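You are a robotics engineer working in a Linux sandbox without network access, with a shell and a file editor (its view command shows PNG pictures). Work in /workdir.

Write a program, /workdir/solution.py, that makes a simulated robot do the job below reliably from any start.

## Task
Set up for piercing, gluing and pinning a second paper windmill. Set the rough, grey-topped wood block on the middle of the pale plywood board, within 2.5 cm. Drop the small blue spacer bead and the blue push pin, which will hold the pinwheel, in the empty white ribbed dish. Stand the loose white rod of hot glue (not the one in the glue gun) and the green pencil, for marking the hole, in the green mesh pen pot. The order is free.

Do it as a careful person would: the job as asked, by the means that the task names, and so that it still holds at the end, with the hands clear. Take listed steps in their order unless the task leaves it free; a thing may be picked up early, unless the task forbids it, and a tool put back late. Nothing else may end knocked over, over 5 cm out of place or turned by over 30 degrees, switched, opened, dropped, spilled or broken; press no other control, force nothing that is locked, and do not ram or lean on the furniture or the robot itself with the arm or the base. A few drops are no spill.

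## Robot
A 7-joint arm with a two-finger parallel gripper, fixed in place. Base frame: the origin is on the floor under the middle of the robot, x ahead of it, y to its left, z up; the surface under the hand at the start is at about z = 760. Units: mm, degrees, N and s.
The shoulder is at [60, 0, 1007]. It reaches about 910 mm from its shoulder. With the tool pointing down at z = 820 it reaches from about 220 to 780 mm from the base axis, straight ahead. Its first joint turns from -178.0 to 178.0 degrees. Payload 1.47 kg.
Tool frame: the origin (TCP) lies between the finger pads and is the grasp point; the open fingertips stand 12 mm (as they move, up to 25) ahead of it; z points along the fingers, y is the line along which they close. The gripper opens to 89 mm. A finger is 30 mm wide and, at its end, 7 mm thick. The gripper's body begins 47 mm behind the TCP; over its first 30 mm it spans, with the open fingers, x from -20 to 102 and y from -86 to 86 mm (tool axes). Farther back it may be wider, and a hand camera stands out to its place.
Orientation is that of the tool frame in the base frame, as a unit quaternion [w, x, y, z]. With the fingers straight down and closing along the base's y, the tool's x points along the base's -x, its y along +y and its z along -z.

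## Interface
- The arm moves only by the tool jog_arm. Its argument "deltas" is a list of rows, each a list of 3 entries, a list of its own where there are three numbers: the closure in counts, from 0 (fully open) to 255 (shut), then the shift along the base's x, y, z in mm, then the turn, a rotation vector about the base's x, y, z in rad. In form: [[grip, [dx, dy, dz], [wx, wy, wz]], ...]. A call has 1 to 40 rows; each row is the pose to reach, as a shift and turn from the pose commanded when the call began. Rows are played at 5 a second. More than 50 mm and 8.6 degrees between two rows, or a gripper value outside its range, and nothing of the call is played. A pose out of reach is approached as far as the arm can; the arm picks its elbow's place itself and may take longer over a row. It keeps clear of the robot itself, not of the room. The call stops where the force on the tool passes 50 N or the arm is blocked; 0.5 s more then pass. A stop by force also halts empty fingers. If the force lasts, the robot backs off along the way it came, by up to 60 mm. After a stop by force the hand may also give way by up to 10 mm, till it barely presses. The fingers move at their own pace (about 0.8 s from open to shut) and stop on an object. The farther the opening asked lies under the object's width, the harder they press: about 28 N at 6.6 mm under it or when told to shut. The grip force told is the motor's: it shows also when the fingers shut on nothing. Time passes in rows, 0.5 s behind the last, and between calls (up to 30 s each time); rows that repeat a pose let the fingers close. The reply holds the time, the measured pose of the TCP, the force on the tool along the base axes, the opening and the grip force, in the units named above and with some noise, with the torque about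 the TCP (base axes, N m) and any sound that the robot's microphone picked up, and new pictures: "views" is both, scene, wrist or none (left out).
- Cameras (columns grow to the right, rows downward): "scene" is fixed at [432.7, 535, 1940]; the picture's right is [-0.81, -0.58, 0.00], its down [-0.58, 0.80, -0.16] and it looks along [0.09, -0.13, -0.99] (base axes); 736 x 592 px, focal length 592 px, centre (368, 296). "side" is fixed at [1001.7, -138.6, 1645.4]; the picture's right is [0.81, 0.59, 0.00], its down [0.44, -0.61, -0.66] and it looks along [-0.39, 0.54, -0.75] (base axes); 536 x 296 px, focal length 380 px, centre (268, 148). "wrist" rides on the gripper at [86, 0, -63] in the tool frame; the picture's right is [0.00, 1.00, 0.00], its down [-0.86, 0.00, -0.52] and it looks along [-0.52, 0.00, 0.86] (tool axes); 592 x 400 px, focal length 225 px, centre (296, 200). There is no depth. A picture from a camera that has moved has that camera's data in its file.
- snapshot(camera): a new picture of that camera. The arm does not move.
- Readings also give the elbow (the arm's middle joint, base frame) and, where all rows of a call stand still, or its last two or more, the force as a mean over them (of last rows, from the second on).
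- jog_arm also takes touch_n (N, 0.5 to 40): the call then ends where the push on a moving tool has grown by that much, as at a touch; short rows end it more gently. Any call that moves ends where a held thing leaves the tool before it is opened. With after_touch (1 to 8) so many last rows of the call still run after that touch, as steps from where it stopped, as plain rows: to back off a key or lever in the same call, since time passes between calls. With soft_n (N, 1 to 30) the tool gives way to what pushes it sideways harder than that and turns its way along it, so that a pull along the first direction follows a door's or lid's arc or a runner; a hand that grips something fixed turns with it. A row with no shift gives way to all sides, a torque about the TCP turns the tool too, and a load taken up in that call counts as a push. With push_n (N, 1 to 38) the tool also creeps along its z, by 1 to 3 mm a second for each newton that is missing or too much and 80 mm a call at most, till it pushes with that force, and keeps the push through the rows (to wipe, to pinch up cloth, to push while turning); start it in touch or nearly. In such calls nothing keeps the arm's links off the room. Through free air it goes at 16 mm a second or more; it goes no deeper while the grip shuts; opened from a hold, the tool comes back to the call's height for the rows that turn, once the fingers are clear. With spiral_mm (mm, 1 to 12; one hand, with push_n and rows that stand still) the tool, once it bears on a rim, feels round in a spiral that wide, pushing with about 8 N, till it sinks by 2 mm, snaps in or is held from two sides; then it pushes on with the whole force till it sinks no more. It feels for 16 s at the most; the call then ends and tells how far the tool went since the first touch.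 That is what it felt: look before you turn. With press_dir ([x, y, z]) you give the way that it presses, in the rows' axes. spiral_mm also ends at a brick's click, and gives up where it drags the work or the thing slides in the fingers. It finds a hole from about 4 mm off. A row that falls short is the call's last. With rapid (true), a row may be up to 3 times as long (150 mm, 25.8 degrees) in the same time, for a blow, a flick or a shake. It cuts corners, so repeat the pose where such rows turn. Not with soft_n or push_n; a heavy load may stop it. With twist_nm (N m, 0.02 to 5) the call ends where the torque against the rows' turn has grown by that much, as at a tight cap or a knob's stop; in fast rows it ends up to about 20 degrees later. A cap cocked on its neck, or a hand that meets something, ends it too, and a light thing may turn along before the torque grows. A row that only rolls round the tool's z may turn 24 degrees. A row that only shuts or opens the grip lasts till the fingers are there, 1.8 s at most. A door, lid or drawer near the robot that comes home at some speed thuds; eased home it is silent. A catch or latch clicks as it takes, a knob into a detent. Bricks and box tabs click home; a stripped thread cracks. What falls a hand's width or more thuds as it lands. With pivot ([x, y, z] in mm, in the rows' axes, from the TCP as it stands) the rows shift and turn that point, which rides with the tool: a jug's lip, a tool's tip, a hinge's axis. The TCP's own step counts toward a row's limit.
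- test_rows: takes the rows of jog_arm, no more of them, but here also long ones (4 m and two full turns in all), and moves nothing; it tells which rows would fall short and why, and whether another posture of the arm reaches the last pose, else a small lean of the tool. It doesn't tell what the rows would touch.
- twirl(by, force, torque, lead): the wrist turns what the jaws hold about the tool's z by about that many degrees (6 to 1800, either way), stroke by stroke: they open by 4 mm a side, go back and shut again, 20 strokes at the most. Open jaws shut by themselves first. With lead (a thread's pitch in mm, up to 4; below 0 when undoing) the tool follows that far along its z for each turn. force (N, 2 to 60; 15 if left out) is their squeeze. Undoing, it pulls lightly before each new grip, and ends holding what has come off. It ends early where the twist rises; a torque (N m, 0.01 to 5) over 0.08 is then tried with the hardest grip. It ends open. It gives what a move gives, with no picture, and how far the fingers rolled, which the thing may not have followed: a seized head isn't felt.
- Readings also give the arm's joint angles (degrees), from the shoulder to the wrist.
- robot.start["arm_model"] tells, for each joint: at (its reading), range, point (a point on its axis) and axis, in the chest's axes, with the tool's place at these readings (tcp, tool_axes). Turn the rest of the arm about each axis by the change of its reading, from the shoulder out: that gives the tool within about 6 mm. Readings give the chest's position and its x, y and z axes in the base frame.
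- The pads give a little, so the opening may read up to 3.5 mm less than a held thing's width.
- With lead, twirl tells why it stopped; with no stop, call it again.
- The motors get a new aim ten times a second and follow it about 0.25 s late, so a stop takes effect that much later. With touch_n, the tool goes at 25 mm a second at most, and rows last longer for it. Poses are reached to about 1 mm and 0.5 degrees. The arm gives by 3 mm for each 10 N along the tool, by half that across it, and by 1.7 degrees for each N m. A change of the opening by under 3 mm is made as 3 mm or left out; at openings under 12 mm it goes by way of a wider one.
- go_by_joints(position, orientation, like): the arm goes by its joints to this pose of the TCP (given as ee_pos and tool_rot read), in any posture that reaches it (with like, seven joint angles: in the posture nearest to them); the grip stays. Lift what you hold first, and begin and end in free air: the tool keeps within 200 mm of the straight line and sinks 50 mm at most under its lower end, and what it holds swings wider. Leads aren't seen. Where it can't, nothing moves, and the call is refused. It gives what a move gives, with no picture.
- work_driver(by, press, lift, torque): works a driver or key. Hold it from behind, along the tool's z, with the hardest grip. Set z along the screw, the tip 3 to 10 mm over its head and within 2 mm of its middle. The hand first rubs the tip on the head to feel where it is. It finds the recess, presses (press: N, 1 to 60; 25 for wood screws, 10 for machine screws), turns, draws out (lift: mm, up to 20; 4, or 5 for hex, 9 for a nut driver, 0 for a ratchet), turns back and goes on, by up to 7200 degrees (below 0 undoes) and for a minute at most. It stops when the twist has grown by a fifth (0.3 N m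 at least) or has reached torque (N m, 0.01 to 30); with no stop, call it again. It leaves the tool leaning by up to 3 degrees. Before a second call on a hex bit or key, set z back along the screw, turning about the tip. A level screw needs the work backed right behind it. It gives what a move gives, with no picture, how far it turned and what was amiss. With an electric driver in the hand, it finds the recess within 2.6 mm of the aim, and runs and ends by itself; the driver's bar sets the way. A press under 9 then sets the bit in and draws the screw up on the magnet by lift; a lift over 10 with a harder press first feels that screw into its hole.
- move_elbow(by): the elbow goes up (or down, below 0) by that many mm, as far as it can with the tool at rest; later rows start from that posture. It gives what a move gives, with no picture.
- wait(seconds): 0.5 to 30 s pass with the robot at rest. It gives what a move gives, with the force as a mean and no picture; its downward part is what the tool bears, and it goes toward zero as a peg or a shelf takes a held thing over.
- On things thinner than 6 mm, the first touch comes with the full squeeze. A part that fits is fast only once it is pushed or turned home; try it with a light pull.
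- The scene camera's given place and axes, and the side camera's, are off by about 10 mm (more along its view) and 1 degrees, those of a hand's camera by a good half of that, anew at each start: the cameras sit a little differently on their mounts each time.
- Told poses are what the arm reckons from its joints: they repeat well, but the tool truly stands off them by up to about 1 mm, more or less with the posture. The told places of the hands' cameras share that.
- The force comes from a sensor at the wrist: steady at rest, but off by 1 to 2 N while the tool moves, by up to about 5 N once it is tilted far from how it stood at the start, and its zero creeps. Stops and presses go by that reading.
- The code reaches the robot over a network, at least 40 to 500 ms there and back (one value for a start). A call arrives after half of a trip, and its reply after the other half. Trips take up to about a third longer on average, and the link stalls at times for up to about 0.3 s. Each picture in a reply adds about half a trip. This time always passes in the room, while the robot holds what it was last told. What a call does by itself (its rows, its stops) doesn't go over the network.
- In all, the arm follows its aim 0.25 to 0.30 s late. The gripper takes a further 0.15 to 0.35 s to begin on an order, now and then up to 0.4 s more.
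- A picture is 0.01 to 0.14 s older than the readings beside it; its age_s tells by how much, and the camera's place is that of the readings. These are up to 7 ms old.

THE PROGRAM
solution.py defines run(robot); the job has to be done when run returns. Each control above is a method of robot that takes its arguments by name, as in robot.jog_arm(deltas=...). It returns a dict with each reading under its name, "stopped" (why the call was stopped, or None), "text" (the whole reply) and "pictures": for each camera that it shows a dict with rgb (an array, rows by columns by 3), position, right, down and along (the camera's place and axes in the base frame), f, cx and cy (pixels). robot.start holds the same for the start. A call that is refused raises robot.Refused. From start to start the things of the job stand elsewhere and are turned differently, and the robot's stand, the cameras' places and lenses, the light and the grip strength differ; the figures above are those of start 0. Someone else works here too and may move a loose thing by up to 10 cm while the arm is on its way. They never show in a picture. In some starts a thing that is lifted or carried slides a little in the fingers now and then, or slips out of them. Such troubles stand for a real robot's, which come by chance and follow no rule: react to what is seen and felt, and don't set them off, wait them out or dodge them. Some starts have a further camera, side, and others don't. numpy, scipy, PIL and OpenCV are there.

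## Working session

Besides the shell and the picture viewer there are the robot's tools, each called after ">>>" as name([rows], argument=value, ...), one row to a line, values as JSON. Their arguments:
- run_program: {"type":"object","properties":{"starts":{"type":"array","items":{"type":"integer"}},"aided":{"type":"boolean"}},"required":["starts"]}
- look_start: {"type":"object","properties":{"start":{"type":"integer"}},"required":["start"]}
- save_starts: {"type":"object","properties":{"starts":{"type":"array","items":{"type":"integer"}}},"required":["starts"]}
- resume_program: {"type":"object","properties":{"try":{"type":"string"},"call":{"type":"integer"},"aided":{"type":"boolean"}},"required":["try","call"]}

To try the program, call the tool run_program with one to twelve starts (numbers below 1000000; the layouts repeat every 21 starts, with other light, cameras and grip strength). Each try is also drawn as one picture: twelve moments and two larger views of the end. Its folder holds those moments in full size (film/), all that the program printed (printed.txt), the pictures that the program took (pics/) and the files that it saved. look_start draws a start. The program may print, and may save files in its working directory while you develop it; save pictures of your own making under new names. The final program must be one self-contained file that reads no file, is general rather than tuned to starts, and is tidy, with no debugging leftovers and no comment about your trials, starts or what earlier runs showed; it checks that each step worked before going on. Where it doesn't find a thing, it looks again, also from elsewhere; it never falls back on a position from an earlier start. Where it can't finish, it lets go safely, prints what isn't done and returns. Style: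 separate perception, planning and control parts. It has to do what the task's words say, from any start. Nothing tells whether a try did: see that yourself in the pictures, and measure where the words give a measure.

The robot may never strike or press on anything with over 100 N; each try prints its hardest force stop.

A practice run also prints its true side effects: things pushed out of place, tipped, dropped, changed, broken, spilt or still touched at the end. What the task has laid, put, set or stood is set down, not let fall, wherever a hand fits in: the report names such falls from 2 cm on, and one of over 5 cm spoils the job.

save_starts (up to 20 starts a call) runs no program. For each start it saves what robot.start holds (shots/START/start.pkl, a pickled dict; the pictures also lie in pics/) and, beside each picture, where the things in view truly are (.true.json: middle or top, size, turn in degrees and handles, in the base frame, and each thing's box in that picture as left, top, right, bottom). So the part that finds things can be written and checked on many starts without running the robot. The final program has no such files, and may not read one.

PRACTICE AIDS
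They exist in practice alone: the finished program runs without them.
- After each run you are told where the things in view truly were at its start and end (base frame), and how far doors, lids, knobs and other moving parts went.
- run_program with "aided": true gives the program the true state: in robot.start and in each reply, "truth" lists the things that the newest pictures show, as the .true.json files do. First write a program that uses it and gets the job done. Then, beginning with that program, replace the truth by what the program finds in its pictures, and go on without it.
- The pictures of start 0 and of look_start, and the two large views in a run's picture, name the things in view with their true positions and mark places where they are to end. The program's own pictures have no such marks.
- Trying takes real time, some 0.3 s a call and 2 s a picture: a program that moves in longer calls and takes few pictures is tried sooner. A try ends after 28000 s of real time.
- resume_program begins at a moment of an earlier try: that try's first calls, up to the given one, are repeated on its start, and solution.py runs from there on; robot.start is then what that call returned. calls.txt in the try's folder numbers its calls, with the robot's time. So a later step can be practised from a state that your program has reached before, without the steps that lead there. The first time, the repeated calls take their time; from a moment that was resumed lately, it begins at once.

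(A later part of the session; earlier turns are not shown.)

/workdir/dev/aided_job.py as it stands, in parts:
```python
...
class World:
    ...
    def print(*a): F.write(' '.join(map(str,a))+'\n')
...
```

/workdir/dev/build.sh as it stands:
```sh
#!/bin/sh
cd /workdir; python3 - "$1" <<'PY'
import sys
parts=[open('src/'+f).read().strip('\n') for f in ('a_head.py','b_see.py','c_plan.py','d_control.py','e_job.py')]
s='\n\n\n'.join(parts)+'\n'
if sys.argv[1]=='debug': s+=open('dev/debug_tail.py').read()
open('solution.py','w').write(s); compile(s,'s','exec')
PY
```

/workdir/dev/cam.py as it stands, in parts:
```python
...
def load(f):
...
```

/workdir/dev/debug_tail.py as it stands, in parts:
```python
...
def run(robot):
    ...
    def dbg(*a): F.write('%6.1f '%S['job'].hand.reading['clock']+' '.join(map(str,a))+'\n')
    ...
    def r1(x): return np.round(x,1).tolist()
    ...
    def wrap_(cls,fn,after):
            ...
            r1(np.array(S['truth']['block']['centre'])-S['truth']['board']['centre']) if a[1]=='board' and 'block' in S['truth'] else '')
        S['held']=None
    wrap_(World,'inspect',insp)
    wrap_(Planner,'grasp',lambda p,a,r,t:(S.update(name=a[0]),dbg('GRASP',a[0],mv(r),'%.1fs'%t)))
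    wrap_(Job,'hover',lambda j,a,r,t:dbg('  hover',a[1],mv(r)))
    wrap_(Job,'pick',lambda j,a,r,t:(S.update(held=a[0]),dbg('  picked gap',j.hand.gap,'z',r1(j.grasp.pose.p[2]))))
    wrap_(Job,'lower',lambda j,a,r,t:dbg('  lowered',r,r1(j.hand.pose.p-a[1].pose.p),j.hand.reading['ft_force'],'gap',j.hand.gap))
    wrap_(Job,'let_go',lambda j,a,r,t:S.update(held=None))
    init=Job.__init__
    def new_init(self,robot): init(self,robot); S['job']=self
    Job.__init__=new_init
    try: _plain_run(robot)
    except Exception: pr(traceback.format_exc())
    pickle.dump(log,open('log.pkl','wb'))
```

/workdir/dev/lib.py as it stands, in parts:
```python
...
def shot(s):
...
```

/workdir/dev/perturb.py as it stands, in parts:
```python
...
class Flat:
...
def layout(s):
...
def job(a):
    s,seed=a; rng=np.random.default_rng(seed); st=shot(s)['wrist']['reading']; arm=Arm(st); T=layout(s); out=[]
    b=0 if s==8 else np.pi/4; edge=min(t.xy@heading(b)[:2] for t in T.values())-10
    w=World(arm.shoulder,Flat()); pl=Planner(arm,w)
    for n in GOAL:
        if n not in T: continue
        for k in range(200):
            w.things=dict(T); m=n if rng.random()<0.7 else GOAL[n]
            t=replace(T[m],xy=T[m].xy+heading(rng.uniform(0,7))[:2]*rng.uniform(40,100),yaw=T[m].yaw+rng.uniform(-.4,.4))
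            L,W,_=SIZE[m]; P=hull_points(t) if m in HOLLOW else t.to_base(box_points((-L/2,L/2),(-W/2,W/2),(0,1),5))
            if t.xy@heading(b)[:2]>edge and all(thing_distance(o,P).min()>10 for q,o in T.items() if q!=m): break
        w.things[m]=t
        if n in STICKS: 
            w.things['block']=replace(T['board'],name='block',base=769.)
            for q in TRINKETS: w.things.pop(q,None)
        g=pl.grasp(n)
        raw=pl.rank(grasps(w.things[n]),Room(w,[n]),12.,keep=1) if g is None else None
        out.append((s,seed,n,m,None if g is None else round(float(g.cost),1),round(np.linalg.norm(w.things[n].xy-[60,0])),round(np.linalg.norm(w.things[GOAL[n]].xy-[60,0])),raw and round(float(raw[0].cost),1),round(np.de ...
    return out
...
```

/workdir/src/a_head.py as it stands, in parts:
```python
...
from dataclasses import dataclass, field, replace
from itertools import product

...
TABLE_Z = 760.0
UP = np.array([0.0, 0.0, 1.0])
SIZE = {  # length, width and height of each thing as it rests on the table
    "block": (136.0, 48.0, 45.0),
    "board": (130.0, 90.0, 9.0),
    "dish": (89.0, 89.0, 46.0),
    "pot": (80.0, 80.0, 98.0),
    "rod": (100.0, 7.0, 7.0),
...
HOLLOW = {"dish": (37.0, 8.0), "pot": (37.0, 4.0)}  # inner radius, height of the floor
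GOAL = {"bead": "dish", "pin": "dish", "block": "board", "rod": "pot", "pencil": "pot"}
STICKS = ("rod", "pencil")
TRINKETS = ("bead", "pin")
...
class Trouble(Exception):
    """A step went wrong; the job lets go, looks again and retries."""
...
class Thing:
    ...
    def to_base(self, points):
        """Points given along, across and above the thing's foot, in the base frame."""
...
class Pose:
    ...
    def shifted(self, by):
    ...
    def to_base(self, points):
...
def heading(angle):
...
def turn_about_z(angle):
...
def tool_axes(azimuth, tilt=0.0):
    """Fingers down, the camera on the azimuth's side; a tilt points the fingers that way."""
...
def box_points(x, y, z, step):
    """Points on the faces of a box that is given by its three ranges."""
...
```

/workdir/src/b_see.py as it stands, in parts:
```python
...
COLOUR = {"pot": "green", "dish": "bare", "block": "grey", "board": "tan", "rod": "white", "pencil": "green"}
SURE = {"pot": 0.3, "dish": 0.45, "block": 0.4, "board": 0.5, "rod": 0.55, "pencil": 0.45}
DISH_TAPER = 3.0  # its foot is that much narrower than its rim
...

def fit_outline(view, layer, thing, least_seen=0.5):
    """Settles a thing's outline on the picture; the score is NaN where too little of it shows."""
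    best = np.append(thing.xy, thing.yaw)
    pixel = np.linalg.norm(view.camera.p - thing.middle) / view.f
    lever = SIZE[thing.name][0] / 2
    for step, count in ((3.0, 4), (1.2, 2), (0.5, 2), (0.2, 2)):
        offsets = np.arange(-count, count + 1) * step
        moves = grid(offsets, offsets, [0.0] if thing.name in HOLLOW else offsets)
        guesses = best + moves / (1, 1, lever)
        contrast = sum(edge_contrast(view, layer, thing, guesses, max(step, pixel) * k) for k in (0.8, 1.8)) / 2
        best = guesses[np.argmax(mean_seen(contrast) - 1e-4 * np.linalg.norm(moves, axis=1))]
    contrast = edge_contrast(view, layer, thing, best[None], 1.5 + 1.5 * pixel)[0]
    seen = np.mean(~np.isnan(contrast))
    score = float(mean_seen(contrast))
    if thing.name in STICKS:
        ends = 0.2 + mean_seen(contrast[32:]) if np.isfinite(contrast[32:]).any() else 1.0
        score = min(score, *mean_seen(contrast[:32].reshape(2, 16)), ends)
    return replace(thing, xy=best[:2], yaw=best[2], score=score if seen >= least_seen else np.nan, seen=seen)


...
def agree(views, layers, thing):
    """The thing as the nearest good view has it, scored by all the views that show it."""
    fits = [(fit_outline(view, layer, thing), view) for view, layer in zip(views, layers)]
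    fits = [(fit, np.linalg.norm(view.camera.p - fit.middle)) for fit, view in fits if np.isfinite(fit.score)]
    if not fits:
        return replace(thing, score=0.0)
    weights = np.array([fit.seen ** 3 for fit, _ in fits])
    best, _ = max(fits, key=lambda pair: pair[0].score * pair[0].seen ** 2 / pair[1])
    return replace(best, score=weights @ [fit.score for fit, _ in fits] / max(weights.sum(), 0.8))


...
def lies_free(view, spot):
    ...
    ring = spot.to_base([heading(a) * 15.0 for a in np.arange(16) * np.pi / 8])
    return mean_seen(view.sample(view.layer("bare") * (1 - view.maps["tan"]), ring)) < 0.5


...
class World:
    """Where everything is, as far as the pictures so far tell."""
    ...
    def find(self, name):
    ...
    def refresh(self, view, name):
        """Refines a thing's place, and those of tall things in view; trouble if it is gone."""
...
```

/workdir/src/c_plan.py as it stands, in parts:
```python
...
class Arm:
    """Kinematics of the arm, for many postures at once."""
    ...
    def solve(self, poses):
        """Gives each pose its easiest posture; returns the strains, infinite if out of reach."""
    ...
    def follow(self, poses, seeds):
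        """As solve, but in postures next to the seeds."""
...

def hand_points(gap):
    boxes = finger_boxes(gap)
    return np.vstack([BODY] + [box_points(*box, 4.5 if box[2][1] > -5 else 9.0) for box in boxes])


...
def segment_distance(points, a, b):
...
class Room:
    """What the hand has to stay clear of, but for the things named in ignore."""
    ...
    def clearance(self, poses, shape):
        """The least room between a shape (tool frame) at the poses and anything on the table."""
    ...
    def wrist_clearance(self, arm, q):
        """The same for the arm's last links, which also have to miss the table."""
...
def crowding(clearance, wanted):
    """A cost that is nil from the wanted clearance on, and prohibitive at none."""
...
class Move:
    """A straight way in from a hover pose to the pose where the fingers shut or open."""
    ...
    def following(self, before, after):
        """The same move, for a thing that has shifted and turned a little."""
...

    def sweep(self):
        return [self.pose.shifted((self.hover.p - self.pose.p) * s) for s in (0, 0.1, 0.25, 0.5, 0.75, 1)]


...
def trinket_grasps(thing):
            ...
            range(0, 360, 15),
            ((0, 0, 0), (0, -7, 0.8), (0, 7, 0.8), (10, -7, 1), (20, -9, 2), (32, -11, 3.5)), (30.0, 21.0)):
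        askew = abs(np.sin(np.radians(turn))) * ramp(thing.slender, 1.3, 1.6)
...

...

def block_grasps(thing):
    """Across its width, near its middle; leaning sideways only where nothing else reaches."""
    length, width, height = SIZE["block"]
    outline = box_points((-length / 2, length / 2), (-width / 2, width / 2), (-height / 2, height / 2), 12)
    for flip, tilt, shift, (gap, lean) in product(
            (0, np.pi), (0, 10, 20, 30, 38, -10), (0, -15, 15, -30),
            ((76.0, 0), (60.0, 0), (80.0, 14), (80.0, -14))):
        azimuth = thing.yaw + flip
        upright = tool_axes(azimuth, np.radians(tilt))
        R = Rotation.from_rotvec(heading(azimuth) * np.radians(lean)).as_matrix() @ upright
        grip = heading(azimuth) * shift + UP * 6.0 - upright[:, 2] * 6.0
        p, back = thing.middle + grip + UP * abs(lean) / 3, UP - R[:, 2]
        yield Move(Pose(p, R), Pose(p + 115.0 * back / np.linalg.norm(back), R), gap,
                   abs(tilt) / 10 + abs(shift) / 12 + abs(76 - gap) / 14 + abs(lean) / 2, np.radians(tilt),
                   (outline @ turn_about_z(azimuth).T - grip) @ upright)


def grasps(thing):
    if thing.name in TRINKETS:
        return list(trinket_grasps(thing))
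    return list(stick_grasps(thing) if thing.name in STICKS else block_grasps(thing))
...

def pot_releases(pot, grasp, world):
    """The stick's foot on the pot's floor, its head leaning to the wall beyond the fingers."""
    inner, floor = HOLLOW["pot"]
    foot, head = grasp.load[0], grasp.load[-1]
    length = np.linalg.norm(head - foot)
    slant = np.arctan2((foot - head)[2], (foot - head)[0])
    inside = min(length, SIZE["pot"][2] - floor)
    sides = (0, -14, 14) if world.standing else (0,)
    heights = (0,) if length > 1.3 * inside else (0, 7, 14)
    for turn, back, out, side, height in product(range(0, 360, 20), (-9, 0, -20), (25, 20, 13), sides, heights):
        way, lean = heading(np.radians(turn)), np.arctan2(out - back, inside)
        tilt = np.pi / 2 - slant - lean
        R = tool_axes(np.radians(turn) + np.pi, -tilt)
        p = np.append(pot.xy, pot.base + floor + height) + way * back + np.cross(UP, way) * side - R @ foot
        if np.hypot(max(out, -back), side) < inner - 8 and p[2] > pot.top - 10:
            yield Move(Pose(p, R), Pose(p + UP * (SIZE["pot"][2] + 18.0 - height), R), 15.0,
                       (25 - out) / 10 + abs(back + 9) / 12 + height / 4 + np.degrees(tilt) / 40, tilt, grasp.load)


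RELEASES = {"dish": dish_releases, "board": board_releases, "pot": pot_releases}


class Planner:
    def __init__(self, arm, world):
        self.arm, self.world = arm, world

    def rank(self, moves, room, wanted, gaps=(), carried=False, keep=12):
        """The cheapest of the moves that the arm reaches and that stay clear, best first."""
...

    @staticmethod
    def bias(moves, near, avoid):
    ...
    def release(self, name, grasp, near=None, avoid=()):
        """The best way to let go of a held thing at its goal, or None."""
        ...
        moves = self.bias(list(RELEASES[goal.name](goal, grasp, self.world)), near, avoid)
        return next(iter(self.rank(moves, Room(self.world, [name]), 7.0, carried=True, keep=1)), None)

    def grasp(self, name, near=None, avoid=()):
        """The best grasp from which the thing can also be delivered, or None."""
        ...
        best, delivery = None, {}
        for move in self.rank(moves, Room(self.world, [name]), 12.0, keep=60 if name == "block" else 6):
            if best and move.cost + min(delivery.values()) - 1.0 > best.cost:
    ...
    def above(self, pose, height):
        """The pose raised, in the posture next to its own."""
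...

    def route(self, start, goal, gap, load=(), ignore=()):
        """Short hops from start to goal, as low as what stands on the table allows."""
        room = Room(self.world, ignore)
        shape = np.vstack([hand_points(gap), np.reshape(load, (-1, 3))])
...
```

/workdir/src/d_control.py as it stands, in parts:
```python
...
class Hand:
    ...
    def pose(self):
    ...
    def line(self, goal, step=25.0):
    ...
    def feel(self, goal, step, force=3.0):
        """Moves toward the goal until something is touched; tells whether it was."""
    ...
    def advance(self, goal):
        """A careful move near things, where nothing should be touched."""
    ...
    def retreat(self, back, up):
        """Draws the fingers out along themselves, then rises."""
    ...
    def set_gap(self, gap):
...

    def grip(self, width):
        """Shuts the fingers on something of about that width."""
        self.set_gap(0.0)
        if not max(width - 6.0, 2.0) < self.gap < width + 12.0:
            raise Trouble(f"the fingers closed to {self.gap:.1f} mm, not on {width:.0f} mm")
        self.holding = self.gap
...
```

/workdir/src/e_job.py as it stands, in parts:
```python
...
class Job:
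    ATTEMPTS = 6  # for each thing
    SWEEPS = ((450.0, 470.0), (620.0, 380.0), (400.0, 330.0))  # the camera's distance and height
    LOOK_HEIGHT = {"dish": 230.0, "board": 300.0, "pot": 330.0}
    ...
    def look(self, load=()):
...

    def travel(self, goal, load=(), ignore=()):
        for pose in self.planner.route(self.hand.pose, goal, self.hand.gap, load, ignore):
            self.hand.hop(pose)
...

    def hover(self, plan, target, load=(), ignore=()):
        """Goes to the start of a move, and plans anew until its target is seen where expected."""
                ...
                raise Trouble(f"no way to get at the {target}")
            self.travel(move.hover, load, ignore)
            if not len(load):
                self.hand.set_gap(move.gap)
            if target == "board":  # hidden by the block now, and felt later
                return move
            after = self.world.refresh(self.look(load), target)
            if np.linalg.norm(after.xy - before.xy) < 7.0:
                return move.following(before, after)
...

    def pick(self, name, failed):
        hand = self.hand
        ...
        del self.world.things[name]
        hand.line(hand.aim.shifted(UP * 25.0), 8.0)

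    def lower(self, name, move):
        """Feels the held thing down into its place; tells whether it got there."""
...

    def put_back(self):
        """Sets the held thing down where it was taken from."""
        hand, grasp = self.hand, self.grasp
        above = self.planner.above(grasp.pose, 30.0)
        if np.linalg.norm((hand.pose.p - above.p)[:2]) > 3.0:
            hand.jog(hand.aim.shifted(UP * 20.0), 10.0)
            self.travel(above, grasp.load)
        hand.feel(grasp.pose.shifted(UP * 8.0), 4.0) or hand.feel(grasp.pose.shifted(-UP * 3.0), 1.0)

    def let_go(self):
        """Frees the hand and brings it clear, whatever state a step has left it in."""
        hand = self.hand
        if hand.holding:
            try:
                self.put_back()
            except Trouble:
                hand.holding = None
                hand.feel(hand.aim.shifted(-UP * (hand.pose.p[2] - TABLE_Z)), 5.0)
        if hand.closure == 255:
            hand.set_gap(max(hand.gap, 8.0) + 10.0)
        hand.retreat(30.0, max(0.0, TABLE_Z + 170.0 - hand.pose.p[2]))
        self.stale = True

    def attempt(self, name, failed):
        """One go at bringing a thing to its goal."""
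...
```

```bash
cd /workdir; sed -n '/GRASP block/,$p' runs/009_start19/dbg.txt | cut -c1-170; cat runs/009_start19/calls.txt | grep -n -i -E 'stop|force' | head -5; head -c 600 runs/009_start19/calls.txt; echo; cat runs/009_*/dbg.txt | grep -E 'inhand (rod|pencil)' | awk '{$1="";print}' | sort | cut -c1-60 | paste - - -
```

```text
  99.2 GRASP block [252.2, 486.5, 794.5] az 135 tilt 0 gap 76.0 cost 0.5 0.3s
 104.6   refresh#12 block:0.94/1.0/1
 104.6   hover block [254.0, 491.6, 794.5] az 135 tilt 0 gap 76.0 cost 0.5
 109.3   MOVED block [254.0, 491.0, 782.0] [314.0, 451.0, 782.0] tilt 0
 109.3 PRINT block: the block is not where it was
 123.2 survey#16 3 pot:0.73/1.0/6 dish:0.97/1.0/3 block:0.93/1.0/5 board:1.00/1.0/4 rod:1.00/1.0/4 pencil:0.86/1.0/9 5s
 123.2 GRASP block [311.1, 446.3, 794.5] az -45 tilt 0 gap 76.0 cost 0.6 0.4s
 136.8   refresh#17 block:0.93/1.0/2
 136.8   hover block [313.2, 449.3, 794.5] az -45 tilt 0 gap 76.0 cost 0.6
 141.5   refresh#18 block:0.80/1.0/4
 149.2   picked gap 48.1 z 794.5
 151.8 PRINT block: it slipped out of the fingers
 163.0   MOVED block [314.0, 451.0, 782.0] [430.0, 413.0, 782.0] tilt 0
 168.8 survey#21 3 pot:0.73/1.0/7 dish:0.97/1.0/3 block:0.87/1.0/5 board:1.00/1.0/5 rod:0.99/1.0/4 pencil:0.86/1.0/9 5s
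 168.8 GRASP block [427.8, 408.7, 794.5] az 136 tilt 0 gap 76.0 cost 2.6 0.4s
 180.9   refresh#22 block:0.93/1.0/0
 180.9   hover block [430.3, 413.2, 794.5] az 136 tilt 0 gap 76.0 cost 2.6
 185.5   refresh#23 block:0.84/0.9/1
 193.2   picked gap 48.1 z 794.5
 194.8   hover board [574.5, 405.0, 803.5] az 138 tilt 0 gap 68.0 cost 0.3
 200.7   lowered True [0.0, 0.2, 0.2] [0.1, -0.4, -2.3] gap 48.1
 211.2   refresh#24 block:0.90/1.0/2
 211.2   refresh#24 board:1.00/0.7/2
 211.2 inspect#24 board ['bead', 'block', 'pin']   [-2.0, -4.0, 27.0]
 211.2 GRASP rod [460.8, 504.1, 789.1] az 45 tilt 30 gap 26.0 cost 5.4 1.3s
 218.1   refresh#25 rod:1.00/1.0/2
 218.1   hover rod [462.2, 505.5, 789.1] az 45 tilt 30 gap 26.0 cost 5.4
 223.2   refresh#26 rod:1.00/1.0/2
 231.7   picked gap 6.7 z 789.6
 240.1   inhand rod [1.0, 0.1, 1.8] tilt 18 gap 6.7
 240.1   refresh#27 pot:0.54/0.8/1
 240.1   hover pot [787.1, 62.4, 866.2] az 120 tilt 40 gap 15.0 cost 5.0
 251.8   lowered True [0.6, 0.2, -8.3] [0.3, 0.0, 0.1] gap 6.7
 261.6   refresh#28 pot:0.92/1.0/2
 261.6 inspect#28 pot ['bead', 'block', 'pin', 'rod']  [('rod', [-3.4, -0.1, -0.2], 24, 22)] 
 261.6 GRASP pencil [672.4, 265.2, 789.1] az 35 tilt 30 gap 26.0 cost 2.3 1.6s
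 268.2   refresh#29 pencil:0.99/1.0/6
 268.2   hover pencil [675.6, 266.3, 789.1] az 35 tilt 30 gap 26.0 cost 2.3
 273.5   refresh#30 pencil:0.91/1.0/5
 281.9   picked gap 7.6 z 789.4
 286.6 PRINT pencil: it slipped out of the fingers
 295.1   MOVED pencil [720.0, 298.0, 764.0] [732.0, 250.0, 764.0] tilt 36
 301.8 survey#33 3 pot:0.73/1.0/6 dish:0.97/1.0/3 block:0.85/1.0/1 pencil:0.93/1.0/10 3s
 301.8 GRASP pencil [699.4, 202.1, 789.1] az 59 tilt 30 gap 26.0 cost 4.4 2.5s
 315.5   refresh#34 pencil:0.98/1.0/6
 315.5   hover pencil [703.7, 203.4, 789.1] az 59 tilt 30 gap 26.0 cost 4.4
 320.7   refresh#35 pencil:0.89/1.0/5
 330.8   picked gap 6.3 z 789.4
 338.5   inhand pencil [3.7, -0.1, 4.4] tilt 74 gap 6.3
 338.5   refresh#36 pot:0.86/0.3/4
 340.5   inhand pencil [2.1, 0.7, 4.1] tilt 74 gap 6.3
 340.5   refresh#37 pot:0.97/0.3/4
 340.5   hover pot [812.6, 58.2, 899.1] az 140 tilt 40 gap 15.0 cost 2.1
 350.2   lowered True [-0.1, 0.6, 8.9] [0.5, -0.1, 0.4] gap 6.3
 362.5   MOVED rod [798.0, 46.0, 812.0] [791.0, 43.0, 812.0] tilt 22
 362.5   refresh#38 pot:0.88/1.0/2
 362.5 inspect#38 pot ['bead', 'block', 'pencil', 'pin', 'rod']  [('rod', [-2.8, 1.0, -0.1], 23, 22), ('pencil', [-3.1, -8.5, 6.1], 28, 79)] 
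 366.0   refresh#39 dish:0.81/1.0/2
 366.0 inspect#39 dish ['bead', 'block', 'pencil', 'pin', 'rod'] [(168, 3.3)]  
 366.0 PRINT board: the board was not found
 372.8   refresh#40 pot:0.88/1.0/2
 372.8 inspect#40 pot ['bead', 'block', 'pencil', 'pin', 'rod']  [('rod', [-2.8, 1.0, -0.1], 23, 22), ('pencil', [-2.3, -9.7, 7.4], 26, 79)] 
 372.8 PRINT Done: block on the board, bead and pin in the dish, rod and pencil in the pot.
1 1.7 s go_by_joints
2 3.4 s go_by_joints
3 5.0 s go_by_joints
4 6.6 s go_by_joints
5 6.8 s snapshot
6 8.2 s go_by_joints
7 9.5 s go_by_joints
8 9.6 s snapshot
9 11.1 s go_by_joints
10 12.4 s go_by_joints
11 12.6 s snapshot
12 14.8 s jog_arm
13 15.0 s snapshot
14 17.2 s jog_arm
15 23.9 s go_by_joints
16 25.4 s go_by_joints
17 27.2 s go_by_joints
18 29.1 s jog_arm
19 29.3 s snapshot
20 30.3 s jog_arm
21 34.2 s jog_arm
22 34.4 s snapshot
23 35.4 s jog_arm
24 36.7 s jog_arm
25 38.8 s jog_arm
26 39.7 s jog_arm
27 41.4 s jog_arm
28 42.9 s jog_arm
29 44.5 s go_by_joints
30 46.2 s go_by_joints
31 47.
 inhand pencil [-3.5, -0.1, -1.1] tilt 70 gap 7.7	 inhand pencil [-3.9, -0.1, -3.0] tilt 70 gap 7.4	 inhand pencil [-4.4, 0.3, -2.5] tilt 70 gap 7.6
 inhand pencil [2.1, -1.6, 1.8] tilt 70 gap 6.8	 inhand pencil [2.1, 0.7, 4.1] tilt 74 gap 6.3	 inhand pencil [3.1, -0.5, 2.6] tilt 70 gap 7.6
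 inhand pencil [3.7, -0.1, 4.4] tilt 74 gap 6.3	 inhand pencil [3.9, 0.1, 2.1] tilt 70 gap 7.3	 inhand pencil [5.6, 0.4, 2.9] tilt 73 gap 7.7
 inhand pencil [5.8, -0.1, 3.0] tilt 73 gap 7.7	 inhand rod [-0.4, -0.2, 0.3] tilt 19 gap 6.6	 inhand rod [-0.7, 0.4, 0.6] tilt 20 gap 6.8
 inhand rod [-2.6, -0.7, -1.6] tilt 20 gap 6.8	 inhand rod [-3.2, -0.2, -0.1] tilt 16 gap 6.6	 inhand rod [1.0, -0.2, 1.9] tilt 18 gap 6.7
 inhand rod [1.0, 0.1, 1.8] tilt 18 gap 6.7	 inhand rod [1.1, -0.3, 2.6] tilt 20 gap 6.7	 inhand rod [1.2, -0.4, 0.6] tilt 20 gap 6.8
```

```bash
cd /workdir; ls runs/009_start19; awk '$2>146 && $2<160 || $2>280 && $2<292' runs/009_start19/calls.txt; cat runs/009_start19/printed.txt
```

```text
calls.txt
dbg.txt
film
film.png
log.pkl
pics
printed.txt
solution.py
98 147.7 s jog_arm
99 149.2 s jog_arm
100 150.6 s go_by_joints
101 151.8 s wait
102 153.3 s jog_arm
103 154.8 s jog_arm
104 156.3 s jog_arm
105 158.2 s jog_arm
179 280.4 s jog_arm
180 281.9 s jog_arm
181 283.7 s go_by_joints
182 285.4 s go_by_joints
183 286.6 s wait
184 288.3 s jog_arm
185 289.6 s jog_arm
186 291.7 s jog_arm
block: the block is not where it was
block: it slipped out of the fingers
pencil: it slipped out of the fingers
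board: the board was not found
Done: block on the board, bead and pin in the dish, rod and pencil in the pot.
```

View /workdir/runs/009_start19/film.png

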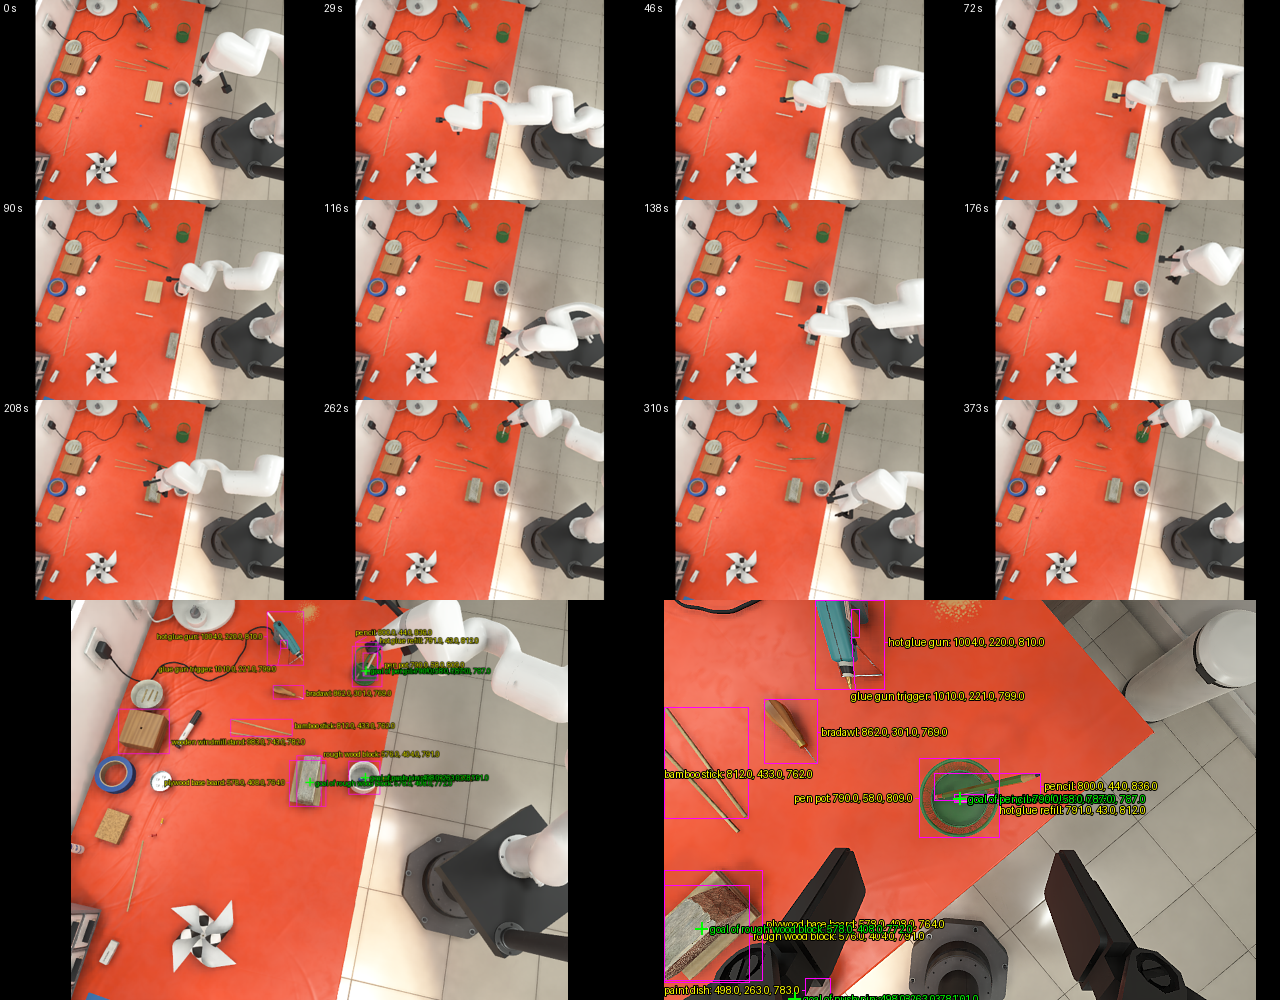

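```bash
cd /workdir; cat > solution.py <<'EOF'
def run(robot):
    print(robot.start["stopped"], "|", robot.start["text"][:700])
EOF
```

```text
(no output)
```

>>> resume_program(try="009_start19", call=100)

```text
start 19: the program ran to its end; ended at 151 s after 0 calls; force stops 1, the hardest at 50 N; side effects: block is still touched; picture: runs/010_start19/film.png
truly, at the start (base frame, mm): rough wood block middle [254.0, 491.0, 782.0], turned -45.0 degrees; plywood base board middle [578.0, 408.0, 764.0], turned 138.0 degrees; spacer bead middle [445.0, 581.0, 763.0], turned -92.0 degrees; paint dish middle [498.0, 263.0, 783.0], turned 168.0 degrees; hot glue refill middle [488.0, 531.0, 763.0], turned -45.0 degrees; pen pot middle [790.0, 58.0, 809.0], turned -145.0 degrees; wooden windmill stand middle [983.0, 743.0, 782.0], turned -45.0 degrees; pencil middle [720.0, 298.0, 764.0], turned -144.0 degrees
truly, at the end (base frame, mm): rough wood block middle [441.0, 425.0, 782.0], turned -43.0 degrees; plywood base board middle [578.0, 408.0, 764.0], turned 138.0 degrees; paint dish middle [498.0, 263.0, 783.0], turned 168.0 degrees; hot glue refill middle [488.0, 531.0, 763.0], turned -45.0 degrees; pen pot middle [790.0, 58.0, 809.0], turned -145.0 degrees; wooden windmill stand middle [983.0, 743.0, 782.0], turned -45.0 degrees; pencil middle [720.0, 298.0, 764.0], turned -144.0 degrees; bamboo stick middle [781.0, 449.0, 762.0], turned 48.0 degrees; bamboo stick middle [812.0, 433.0, 762.0], turned 42.0 degrees
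truly, parts that move: chequered pinwheel hub turns from 0 (shut) to 360 (open) degrees: 0 at the start, 0 to 0 on the way, 0 at the end
the force on the tool passed its limit at 50 N (the readings are from after the stop); the commanded pose is now the measured one | clock: 150.6
ee_pos: [432.3, 428.7, 829.2]
tool_rot: [0.0, 0.927, -0.375, -0.005]
ft_force: [0.3, -0.3, 2.0]
torque: [0.04, -0.04, 0.0]
finger_gap: 37.6
grasp_force: 0.3
joint angles: [48.7, 27.8, 0.1, 103.0, 0.6, 49.4, 92.4]
elbow: [181.0, 138.0, 1242.0]
chest position: [0.0, -0.0, 1006.9]
chest axes: [[1.0, -0.0001, 0.0], [0.0001, 1.0, 0.0], [0.0, 0.0, 1.0]]
stops so far: 1, the hardest at 50 N
stopped: the force on the tool passed its limit at 50 N (the readings are from after the stop); the commanded pose is now the measured one
```

```bash
cd /workdir; python3 - <<'EOF'
s=open('src/c_plan.py').read()
s=s.replace("grip = heading(azimuth) * shift + UP * 6.0 - upright[:, 2] * 6.0","grip = heading(azimuth) * shift + UP * 14.0 - upright[:, 2] * 6.0")
s=s.replace("p, back = thing.middle + grip + UP * abs(lean) / 3, UP - R[:, 2]","p, back = thing.middle + grip, UP - R[:, 2]")
open('src/c_plan.py','w').write(s)
s=open('src/e_job.py').read()
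s=s.replace("hand.line(hand.aim.shifted(UP * 25.0), 8.0)","hand.line(hand.aim.shifted(UP * (42.0 if name == \"block\" else 25.0)), 8.0)")
s=s.replace("above = self.planner.above(grasp.pose, 30.0)","above = self.planner.above(grasp.pose, 42.0)")
open('src/e_job.py','w').write(s)
s=open('src/b_see.py').read()
s=s.replace("fit.seen ** 3 for","fit.seen ** 2 for").replace("max(weights.sum(), 0.8)","max(weights.sum(), 0.55)").replace("least_seen=0.5","least_seen=0.4")
open('src/b_see.py','w').write(s)
s=open('dev/debug_tail.py').read()
s=s.replace("    init=Job.__init__","    wrap_(Hand,'note',lambda h,a,r,t:dbg('  STOP',a[0]['stopped'][:70],r1(h.pose.p)) if a[0]['stopped'] and 'touch' not in a[0]['stopped'] else None)\n    init=Job.__init__")
open('dev/debug_tail.py','w').write(s)
EOF
dev/build.sh debug
for s in 14 15 17 18 20 22 24; do echo "== $s"; sed -n '/GRASP rod/,$p' runs/009_start$s/dbg.txt | grep -E 'hover pot|lowered|inspect.* pot|MOVED' | sed "s/\['bead.*'rod'\]  //" | cut -c8-150 | head -9; done
```

```text
== 14
  hover pot [589.4, 76.6, 866.2] az -40 tilt 40 gap 15.0 cost 4.7
  lowered True [0.0, -0.5, -8.1] [0.3, 0.0, 0.1] gap 6.8
inspect#19 pot [('rod', [-2.0, -2.4, -0.1], 23, 23)] 
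  hover pot [565.6, 78.6, 899.1] az -40 tilt 40 gap 15.0 cost 1.2
  lowered True [0.3, 0.2, -4.0] [0.4, 0.3, 0.2] gap 7.6
inspect#23 pot [('rod', [-0.7, -2.6, 0.9], 24, 23), ('pencil', [-4.1, 5.4, 6.8], 27, 59)] 
inspect#26 pot [('rod', [-1.0, -2.4, 0.9], 24, 23), ('pencil', [-4.4, 5.6, 6.8], 27, 59)] 
== 15
  hover pot [646.9, 56.8, 866.2] az -60 tilt 40 gap 15.0 cost 4.8
  lowered True [-0.2, -0.0, -7.8] [0.3, -0.3, -0.1] gap 6.8
inspect#20 pot [('rod', [0.5, -1.7, 0.0], 23, 21)] 
  hover pot [625.3, 65.9, 899.1] az -60 tilt 40 gap 15.0 cost 1.3
  lowered True [0.1, 0.1, 5.5] [0.1, 0.2, 0.1] gap 7.6
inspect#24 pot [('rod', [0.8, 2.0, 1.1], 20, 21), ('pencil', [1.2, 8.4, 6.6], 27, 55)] 
inspect#27 pot [('rod', [0.8, 3.7, 1.6], 18, 21), ('pencil', [1.2, 8.4, 6.6], 27, 55)] 
== 17
  hover pot [720.8, 45.3, 866.2] az 100 tilt 40 gap 15.0 cost 4.9
  lowered True [0.1, 0.4, -8.3] [0.4, 0.2, 0.0] gap 6.7
inspect#18 pot [('rod', [-3.4, 2.2, -0.0], 23, 22)] 
  MOVED pencil [588.0, 393.0, 764.0] [580.0, 304.0, 764.0] tilt 0
  hover pot [736.5, 36.3, 887.6] az 100 tilt 43 gap 15.0 cost 2.1
  lowered True [0.1, -0.2, 6.4] [0.0, 0.1, 0.5] gap 6.7
  MOVED rod [726.0, 27.0, 812.0] [718.0, 27.0, 811.0] tilt 23
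inspect#30 pot [('rod', [-3.5, 0.2, 1.6], 21, 23), ('pencil', [-4.1, -5.9, 5.5], 27, 61)] 
inspect#32 pot [('rod', [-3.5, -1.1, 2.2], 19, 23), ('pencil', [-4.1, -6.7, 6.5], 26, 61)] 
== 18
  hover pot [702.7, 139.4, 862.9] az 100 tilt 32 gap 15.0 cost 3.0
  lowered True [-0.2, -0.4, -5.6] [0.0, -0.8, -0.5] gap 6.6
inspect#19 pot [('rod', [-2.9, -1.1, 0.2], 25, 24)] 
  hover pot [691.9, 118.5, 899.1] az 100 tilt 40 gap 15.0 cost 1.4
  lowered True [0.3, 0.3, 5.3] [0.0, -1.1, -0.5] gap 7.3
  MOVED rod [704.0, 124.0, 811.0] [707.0, 137.0, 803.0] tilt 42
inspect#23 pot [('rod', [-2.3, -0.4, -0.1], 42, 42), ('pencil', [4.1, -6.7, 6.0], 26, 57)] 
inspect#26 pot [('rod', [-3.2, -0.7, -0.1], 43, 42), ('pencil', [0.0, -2.9, 2.4], 31, 57)] 
== 20
  hover pot [697.3, 144.6, 866.2] az -80 tilt 40 gap 15.0 cost 4.9
  lowered True [-0.1, -0.3, -7.5] [-0.2, 0.2, -1.1] gap 6.8
inspect#19 pot [('rod', [0.6, -2.6, 0.3], 25, 23)] 
  hover pot [680.2, 157.6, 899.1] az -80 tilt 40 gap 15.0 cost 1.5
  lowered True [0.3, 0.1, 3.5] [-0.4, 0.4, -1.2] gap 6.8
  MOVED rod [692.0, 165.0, 811.0] [701.0, 157.0, 807.0] tilt 36
inspect#23 pot [('rod', [0.3, -1.5, -0.2], 35, 36), ('pencil', [-0.6, 6.8, 6.7], 27, 56)] 
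inspect#26 pot [('rod', [0.5, 1.5, 1.8], 31, 36), ('pencil', [-0.4, 6.8, 6.7], 27, 56)] 
== 22
  hover pot [734.6, 92.0, 866.2] az -100 tilt 40 gap 15.0 cost 5.0
  lowered True [0.0, 0.2, -7.4] [0.6, 0.1, -0.2] gap 6.6
inspect#19 pot [('rod', [1.6, 0.0, 0.6], 21, 19)] 
  hover pot [723.8, 113.9, 899.1] az -100 tilt 40 gap 15.0 cost 1.5
  lowered True [0.4, -0.1, -4.2] [0.4, 0.4, -0.5] gap 7.0
  MOVED rod [735.0, 115.0, 812.0] [739.0, 115.0, 812.0] tilt 19
inspect#23 pot [('rod', [-0.3, 0.3, 0.6], 21, 19), ('pencil', [10.9, 0.7, 0.3], 35, 58)] 
inspect#26 pot [('rod', [0.9, -0.5, 0.6], 21, 19), ('pencil', [2.4, 2.8, 1.9], 33, 58)] 
== 24
  hover pot [598.9, 166.5, 866.2] az -40 tilt 40 gap 15.0 cost 4.8
  lowered True [0.3, -0.3, -8.2] [-0.3, 0.1, -0.5] gap 6.7
inspect#18 pot [('rod', [2.3, -2.0, -0.1], 26, 23)] 
  hover pot [606.4, 154.4, 899.1] az 80 tilt 40 gap 15.0 cost 1.3
  lowered True [-0.1, 0.2, -2.5] [-0.6, -2.4, 0.3] gap 7.7
inspect#22 pot [('rod', [-3.9, 1.1, 2.5], 18, 23), ('pencil', [-3.3, -8.8, 7.7], 27, 81)] 
inspect#25 pot [('rod', [-3.1, 0.6, 2.3], 19, 23), ('pencil', [-3.1, -8.8, 7.7], 27, 81)] 
```

```bash
cd /workdir; python3 - <<'EOF'
s=open('src/c_plan.py').read()
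a=s.index('def pot_releases'); b=s.index('RELEASES =')
s=s[:a]+'''def pot_releases(pot, grasp, world):
    """The stick's foot on the pot's floor, its head leaning to the wall beyond the fingers.

    A short stick stays put when it is steep. A long one would slide to the far wall, so it is
    set there at once, and so that it passes the stick that already stands in the pot."""
    inner, floor = HOLLOW["pot"]
    foot, head = grasp.load[0], grasp.load[-1]
    slant = np.arctan2((foot - head)[2], (foot - head)[0])
    depth = SIZE["pot"][2] - floor
    long = np.linalg.norm(head - foot) > 1.3 * depth
    backs, heights = ((-26, -18, -9), (0,)) if long else ((-9, 0, -20), (0, 7, 14))
    sides = (0, -7, 7, -12, 12) if world.standing else (0,)
    for turn, back, out, side, height in product(range(0, 360, 20), backs, (25, 20, 13), sides, heights):
        way = heading(np.radians(turn))
        tilt = np.pi / 2 - slant - np.arctan2(out - back, depth)
        R = tool_axes(np.radians(turn) + np.pi, -tilt)
        p = np.append(pot.xy, pot.base + floor + height) + way * back + np.cross(UP, way) * side - R @ foot
        if np.hypot(max(out, -back), side) > inner - 8 or p[2] < pot.top - 10:
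            continue
        cost = (25 - out) / 10 + abs(back - backs[0]) / 10 + abs(side) / 15 + height / 4 + np.degrees(tilt) / 40
        passing = Pose(p, R).to_base(grasp.load)[:, None] + np.outer(np.arange(0, depth, 6), UP)
        for ends in world.standing.values():
            cost += max(0.0, 13.0 - segment_distance(passing, *ends).min()) / 2
        yield Move(Pose(p, R), Pose(p + UP * (SIZE["pot"][2] + 18.0 - height), R), 15.0, cost, tilt, grasp.load)


'''+s[b:]
a=s.index('def block_grasps'); b=s.index('def grasps')
s=s[:a]+'''def block_grasps(thing):
    """Across its width, near its middle; leaning or askew only where nothing else reaches."""
    length, width, height = SIZE["block"]
    outline = box_points((-length / 2, length / 2), (-width / 2, width / 2), (-height / 2, height / 2), 12)
    manners = [(76.0, 0, 0), (60.0, 0, 0)] + [(gap, sense * lean, way * skew) for sense in (1, -1) for gap, lean, skew, way in (
        (80.0, 14, 0, 0), (88.0, 0, 24, sense), (88.0, 12, 16, 1), (88.0, 12, 16, -1))]
    for flip, tilt, shift, (gap, lean, skew) in product(
            (0, np.pi), (0, 10, 20, 30, 38, -10), (0, -15, 15, -30), manners):
        azimuth = thing.yaw + flip + np.radians(skew)
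        upright = tool_axes(azimuth, np.radians(tilt))
        R = Rotation.from_rotvec(heading(azimuth) * np.radians(lean)).as_matrix() @ upright
        grip = heading(azimuth) * shift + UP * 14.0 - upright[:, 2] * 6.0
        p = thing.middle + grip + (heading(thing.yaw + flip) - heading(azimuth)) * shift
        back = UP - R[:, 2]
        cost = abs(tilt) / 10 + abs(shift) / 12 + abs(76 - gap) / 14 + abs(lean) / 2 + abs(skew) / 2.5
        yield Move(Pose(p, R), Pose(p + 105.0 * back / np.linalg.norm(back), R), gap, cost, np.radians(tilt),
                   (outline @ turn_about_z(azimuth).T - grip) @ upright)


'''+s[b:]
s=s.replace("((0, 0, 0), (0, -7, 0.8), (0, 7, 0.8), (10, -7, 1), (20, -9, 2), (32, -11, 3.5)), (30.0, 21.0))","((0, 0, 0), (0, -7, 0.8), (0, 7, 0.8), (10, -7, 1), (20, -9, 2), (32, -11, 3.5), (0, -12, 5), (0, 12, 5)),\n            (30.0, 21.0))")
a=s.index('    def rank(self'); b=s.index('    @staticmethod')
s=s[:a]+'''    def reachable(self, moves):
        """Those of the moves that the arm can make, with its strain in their costs; best first."""
        strain = self.arm.solve([m.pose for m in moves])
        moves = [replace(m, cost=m.cost + s) for m, s in zip(moves, strain) if s < np.inf]
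        strain = self.arm.follow([m.hover for m in moves], [m.pose.q for m in moves]) if moves else []
        moves = [replace(m, cost=m.cost + s / 2) for m, s in zip(moves, strain) if s < np.inf]
        return sorted(moves, key=lambda m: m.cost)

    def tightness(self, move, room, wanted, carried):
        """The cost of how near a move comes to other things."""
        sweep = move.sweep()
        cost = crowding(room.clearance(sweep, hand_points(move.gap)), wanted)
        cost += crowding(room.wrist_clearance(self.arm, [move.pose.q, move.hover.q]), 25.0)
        if carried and cost < np.inf:
            cost += crowding(room.clearance([pose.shifted(UP * 12.0) for pose in sweep], move.load) + 2.0, 12.0) / 2
        return cost

    def rank(self, moves, room, wanted, keep, carried=False):
        """The cheapest of the moves that the arm reaches and that stay clear, best first."""
        moves, ranked, bound = sorted(moves, key=lambda m: m.cost), [], np.inf
        for batch in (moves[k:k + 200] for k in range(0, len(moves), 200)):
            for move in self.reachable(batch) if batch[0].cost < bound else ():
                cost = move.cost + self.tightness(move, room, wanted, carried) if move.cost < bound else np.inf
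                if cost < bound:
                    ranked = sorted(ranked + [replace(move, cost=cost)], key=lambda m: m.cost)[:keep]
                    bound = ranked[-1].cost if len(ranked) == keep else np.inf
        return ranked

'''+s[b:]
s=s.replace("7.0, carried=True, keep=1)","7.0, 1, carried=True)").replace('12.0, keep=60 if name == "block" else 6)','12.0, 60 if name == "block" else 6)')
s=s.replace('''def hand_points(gap):
''','''@lru_cache(maxsize=32)
def hand_points(gap):
''')
open('src/c_plan.py','w').write(s)
s=open('src/a_head.py').read()
s=s.replace("from itertools","from functools import lru_cache\nfrom itertools")
s=s.replace('''STICKS = (''','''GRIP = {"bead": (3.0, 17.0), "pin": (3.0, 17.0), "block": (41.0, 54.0), "rod": (3.0, 9.5), "pencil": (3.0, 9.5)}
STICKS = (''')
open('src/a_head.py','w').write(s)
s=open('src/d_control.py').read()
s=s.replace('''    def grip(self, width):
        """Shuts the fingers on something of about that width."""
        self.set_gap(0.0)
        if not max(width - 6.0, 2.0) < self.gap < width + 12.0:
            raise Trouble(f"the fingers closed to {self.gap:.1f} mm, not on {width:.0f} mm")''','''    def grip(self, least, most):
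        """Shuts the fingers on something of a width in that range."""
        self.set_gap(0.0)
        if not least < self.gap < most:
            raise Trouble(f"the fingers missed it and closed to {self.gap:.0f} mm")''')
open('src/d_control.py','w').write(s)
s=open('src/b_see.py').read()
s=s.replace('ring)) < 0.5','ring)) < 0.6').replace('"rod": 0.55','"rod": 0.6')
open('src/b_see.py','w').write(s)
s=open('src/e_job.py').read()
s=s.replace('''            self.travel(move.hover, load, ignore)
            if not len(load):
                self.hand.set_gap(move.gap)
''','''            if not len(load):
                self.hand.set_gap(move.gap)
            self.travel(move.hover, load)
''').replace("def hover(self, plan, target, load=(), ignore=()):","def hover(self, plan, target, load=()):")
s=s.replace('''    def travel(self, goal, load=(), ignore=()):
        for pose in self.planner.route(self.hand.pose, goal, self.hand.gap, load, ignore):''','''    def travel(self, goal, load=()):
        for pose in self.planner.route(self.hand.pose, goal, self.hand.gap, load):''')
a=s.index('    def pick(self'); b=s.index('    def lower(self')
s=s[:a]+'''    def close_in(self, name, move):
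        """Brings the fingers to just over a thing, and aims them again from there."""
        share = 0.38 if name == "block" else 0.17
        self.hand.line(move.hover, 10.0)
        self.hand.advance(move.part_way(share))
        before, after = self.world.find(name), self.world.refresh(self.look(), name)
        if np.linalg.norm(after.xy - before.xy) > self.SHIFT:
            raise Trouble(f"the {name} has moved")
        move = move.following(before, after)
        self.hand.advance(move.part_way(share))
        return move

    def pick(self, name, failed):
        """Takes a thing up; flat ones with the fingertips just off the table."""
        hand = self.hand
        move = self.close_in(name, self.hover(lambda near: self.planner.grasp(name, near, failed), name))
        failed.append(move)
        if name == "block":
            hand.advance(move.pose)
        else:
            hand.advance(move.pose.shifted(UP * 4.0))
            touched = hand.feel(move.pose.shifted(-UP * 2.0), 1.0)
            hand.line(Pose(hand.aim.p + UP * 0.4, move.pose.R) if touched else move.pose)
        hand.grip(*GRIP[name])
        failed.pop()
        self.grasp = replace(move, pose=Pose(hand.aim.p, hand.aim.R, hand.pose.q))
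        del self.world.things[name]
        hand.line(hand.aim.shifted(UP * (42.0 if name == "block" else 25.0)), 8.0)

'''+s[b:]
s=s.replace("np.linalg.norm(after.xy - before.xy) < 7.0","np.linalg.norm(after.xy - before.xy) < self.SHIFT")
s=s.replace('''    SWEEPS =''','''    SHIFT = 7.0  # a plan is only corrected if its target is found this near, else made anew
    SWEEPS =''')
a=s.index('    def put_back(self'); b=s.index('    def attempt(self')
s=s[:a]+'''    def put_back(self):
        """Sets the held thing down where it was taken from."""
        hand, grasp = self.hand, self.grasp
        hand.line(hand.aim.shifted(UP * 25.0), 10.0)
        self.travel(self.planner.above(grasp.pose, 42.0), grasp.load)
        if not hand.feel(grasp.pose.shifted(UP * 10.0), 4.0):
            hand.feel(grasp.pose.shifted(-UP * 3.0), 1.0)

    def let_go(self):
        """Frees the hand and brings it clear, whatever state a step has left it in."""
        hand = self.hand
        try:
            if hand.holding:
                self.put_back()
        except Trouble:
            if hand.holding:
                hand.holding = None
                hand.feel(hand.aim.shifted(UP * (TABLE_Z - hand.aim.p[2])), 8.0)
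        if hand.closure == 255:
            hand.set_gap(max(hand.gap, 8.0) + 10.0)
        hand.retreat(30.0, max(0.0, TABLE_Z + 170.0 - hand.pose.p[2]))
        self.stale = True

'''+s[b:]
open('src/e_job.py','w').write(s)
s=open('src/c_plan.py').read()
s=s.replace('''    def sweep(self):
        return [self.pose.shifted((self.hover.p - self.pose.p) * s) for s in (0, 0.1, 0.25, 0.5, 0.75, 1)]''','''    def part_way(self, share):
        return self.pose.shifted((self.hover.p - self.pose.p) * share)

    def sweep(self):
        return [self.part_way(share) for share in (0, 0.1, 0.25, 0.5, 0.75, 1)]''')
s=s.replace("def route(self, start, goal, gap, load=(), ignore=()):","def route(self, start, goal, gap, load=()):").replace("room = Room(self.world, ignore)","room = Room(self.world)")
open('src/c_plan.py','w').write(s)
EOF
sed -i 's/12.,keep=1)/12.,1)/' dev/perturb.py; dev/build.sh debug
cat > /tmp/t8.py <<'EOF'
import sys; sys.path.insert(0,'dev')
from perturb import *
st=shot(3)['wrist']['reading']; arm=Arm(st); T=layout(3); w=World(arm.shoulder,Flat()); pl=Planner(arm,w)
for r in (740,780,800,820,840,860,880):
    row=[]
    for a in (0,30,50,70,90):
        w.things={'board':T['board'],'block':Thing('block',np.array([60,0])+heading(1.4)[:2]*r,1.4+np.radians(a))}
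        t=time.time(); g=pl.grasp('block'); row.append(None if g is None else (round(float(g.cost),1),g.gap,round(np.degrees(g.tilt))))
    print(r,row,round(time.time()-t,1))
w.things={k:T[k] for k in('pot','pencil','rod','dish')}; p=T['pot']
g=pl.grasp('rod'); r=pl.release('rod',g); E=r.pose.to_base(g.load[[0,-1]]); print(np.round(E-np.r_[p.xy,760]),r.cost)
way=(E[1]-E[0])*[1,1,0]; way/=np.linalg.norm(way); del w.things['rod']
w.standing['rod']=(np.r_[p.xy,766]-8*way,np.r_[p.xy,857]+33*way); t=time.time()
g=pl.grasp('pencil'); r=pl.release('pencil',g); print(np.round(r.pose.to_base(g.load[[0,-1]])-np.r_[p.xy,760]),r.cost,time.time()-t)
EOF
python3 /tmp/t8.py
```

```text
740 [(1.1, 76.0, 10), (1.4, 76.0, 10), (2.5, 76.0, 20), (4.3, 76.0, 30), (7.7, 80.0, 0)] 0.4
780 [(2.1, 76.0, 20), (2.6, 76.0, 20), (4.1, 76.0, 30), (9.3, 80.0, 10), (10.2, 80.0, 0)] 0.4
800 [(3.1, 76.0, 20), (3.7, 76.0, 30), (5.8, 76.0, 38), (12.6, 80.0, 30), None] 0.3
820 [(3.4, 76.0, 30), (5.0, 76.0, 30), (9.1, 76.0, 38), (18.6, 88.0, 30), None] 0.3
840 [(4.6, 76.0, 38), (6.6, 76.0, 38), (14.2, 80.0, 38), None, None] 0.3
860 [(6.0, 76.0, 38), (8.5, 76.0, 38), (19.3, 88.0, 38), None, None] 0.3
880 [(7.6, 76.0, 38), (15.6, 80.0, 38), None, None, None] 0.3
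[[  7.  -6.  18.]
 [-19.  16. 112.]] 4.773905972464867
[[ 13. -23.   4.]
 [-25.  43. 158.]] 1.6756123294224199 1.2338454723358154
```

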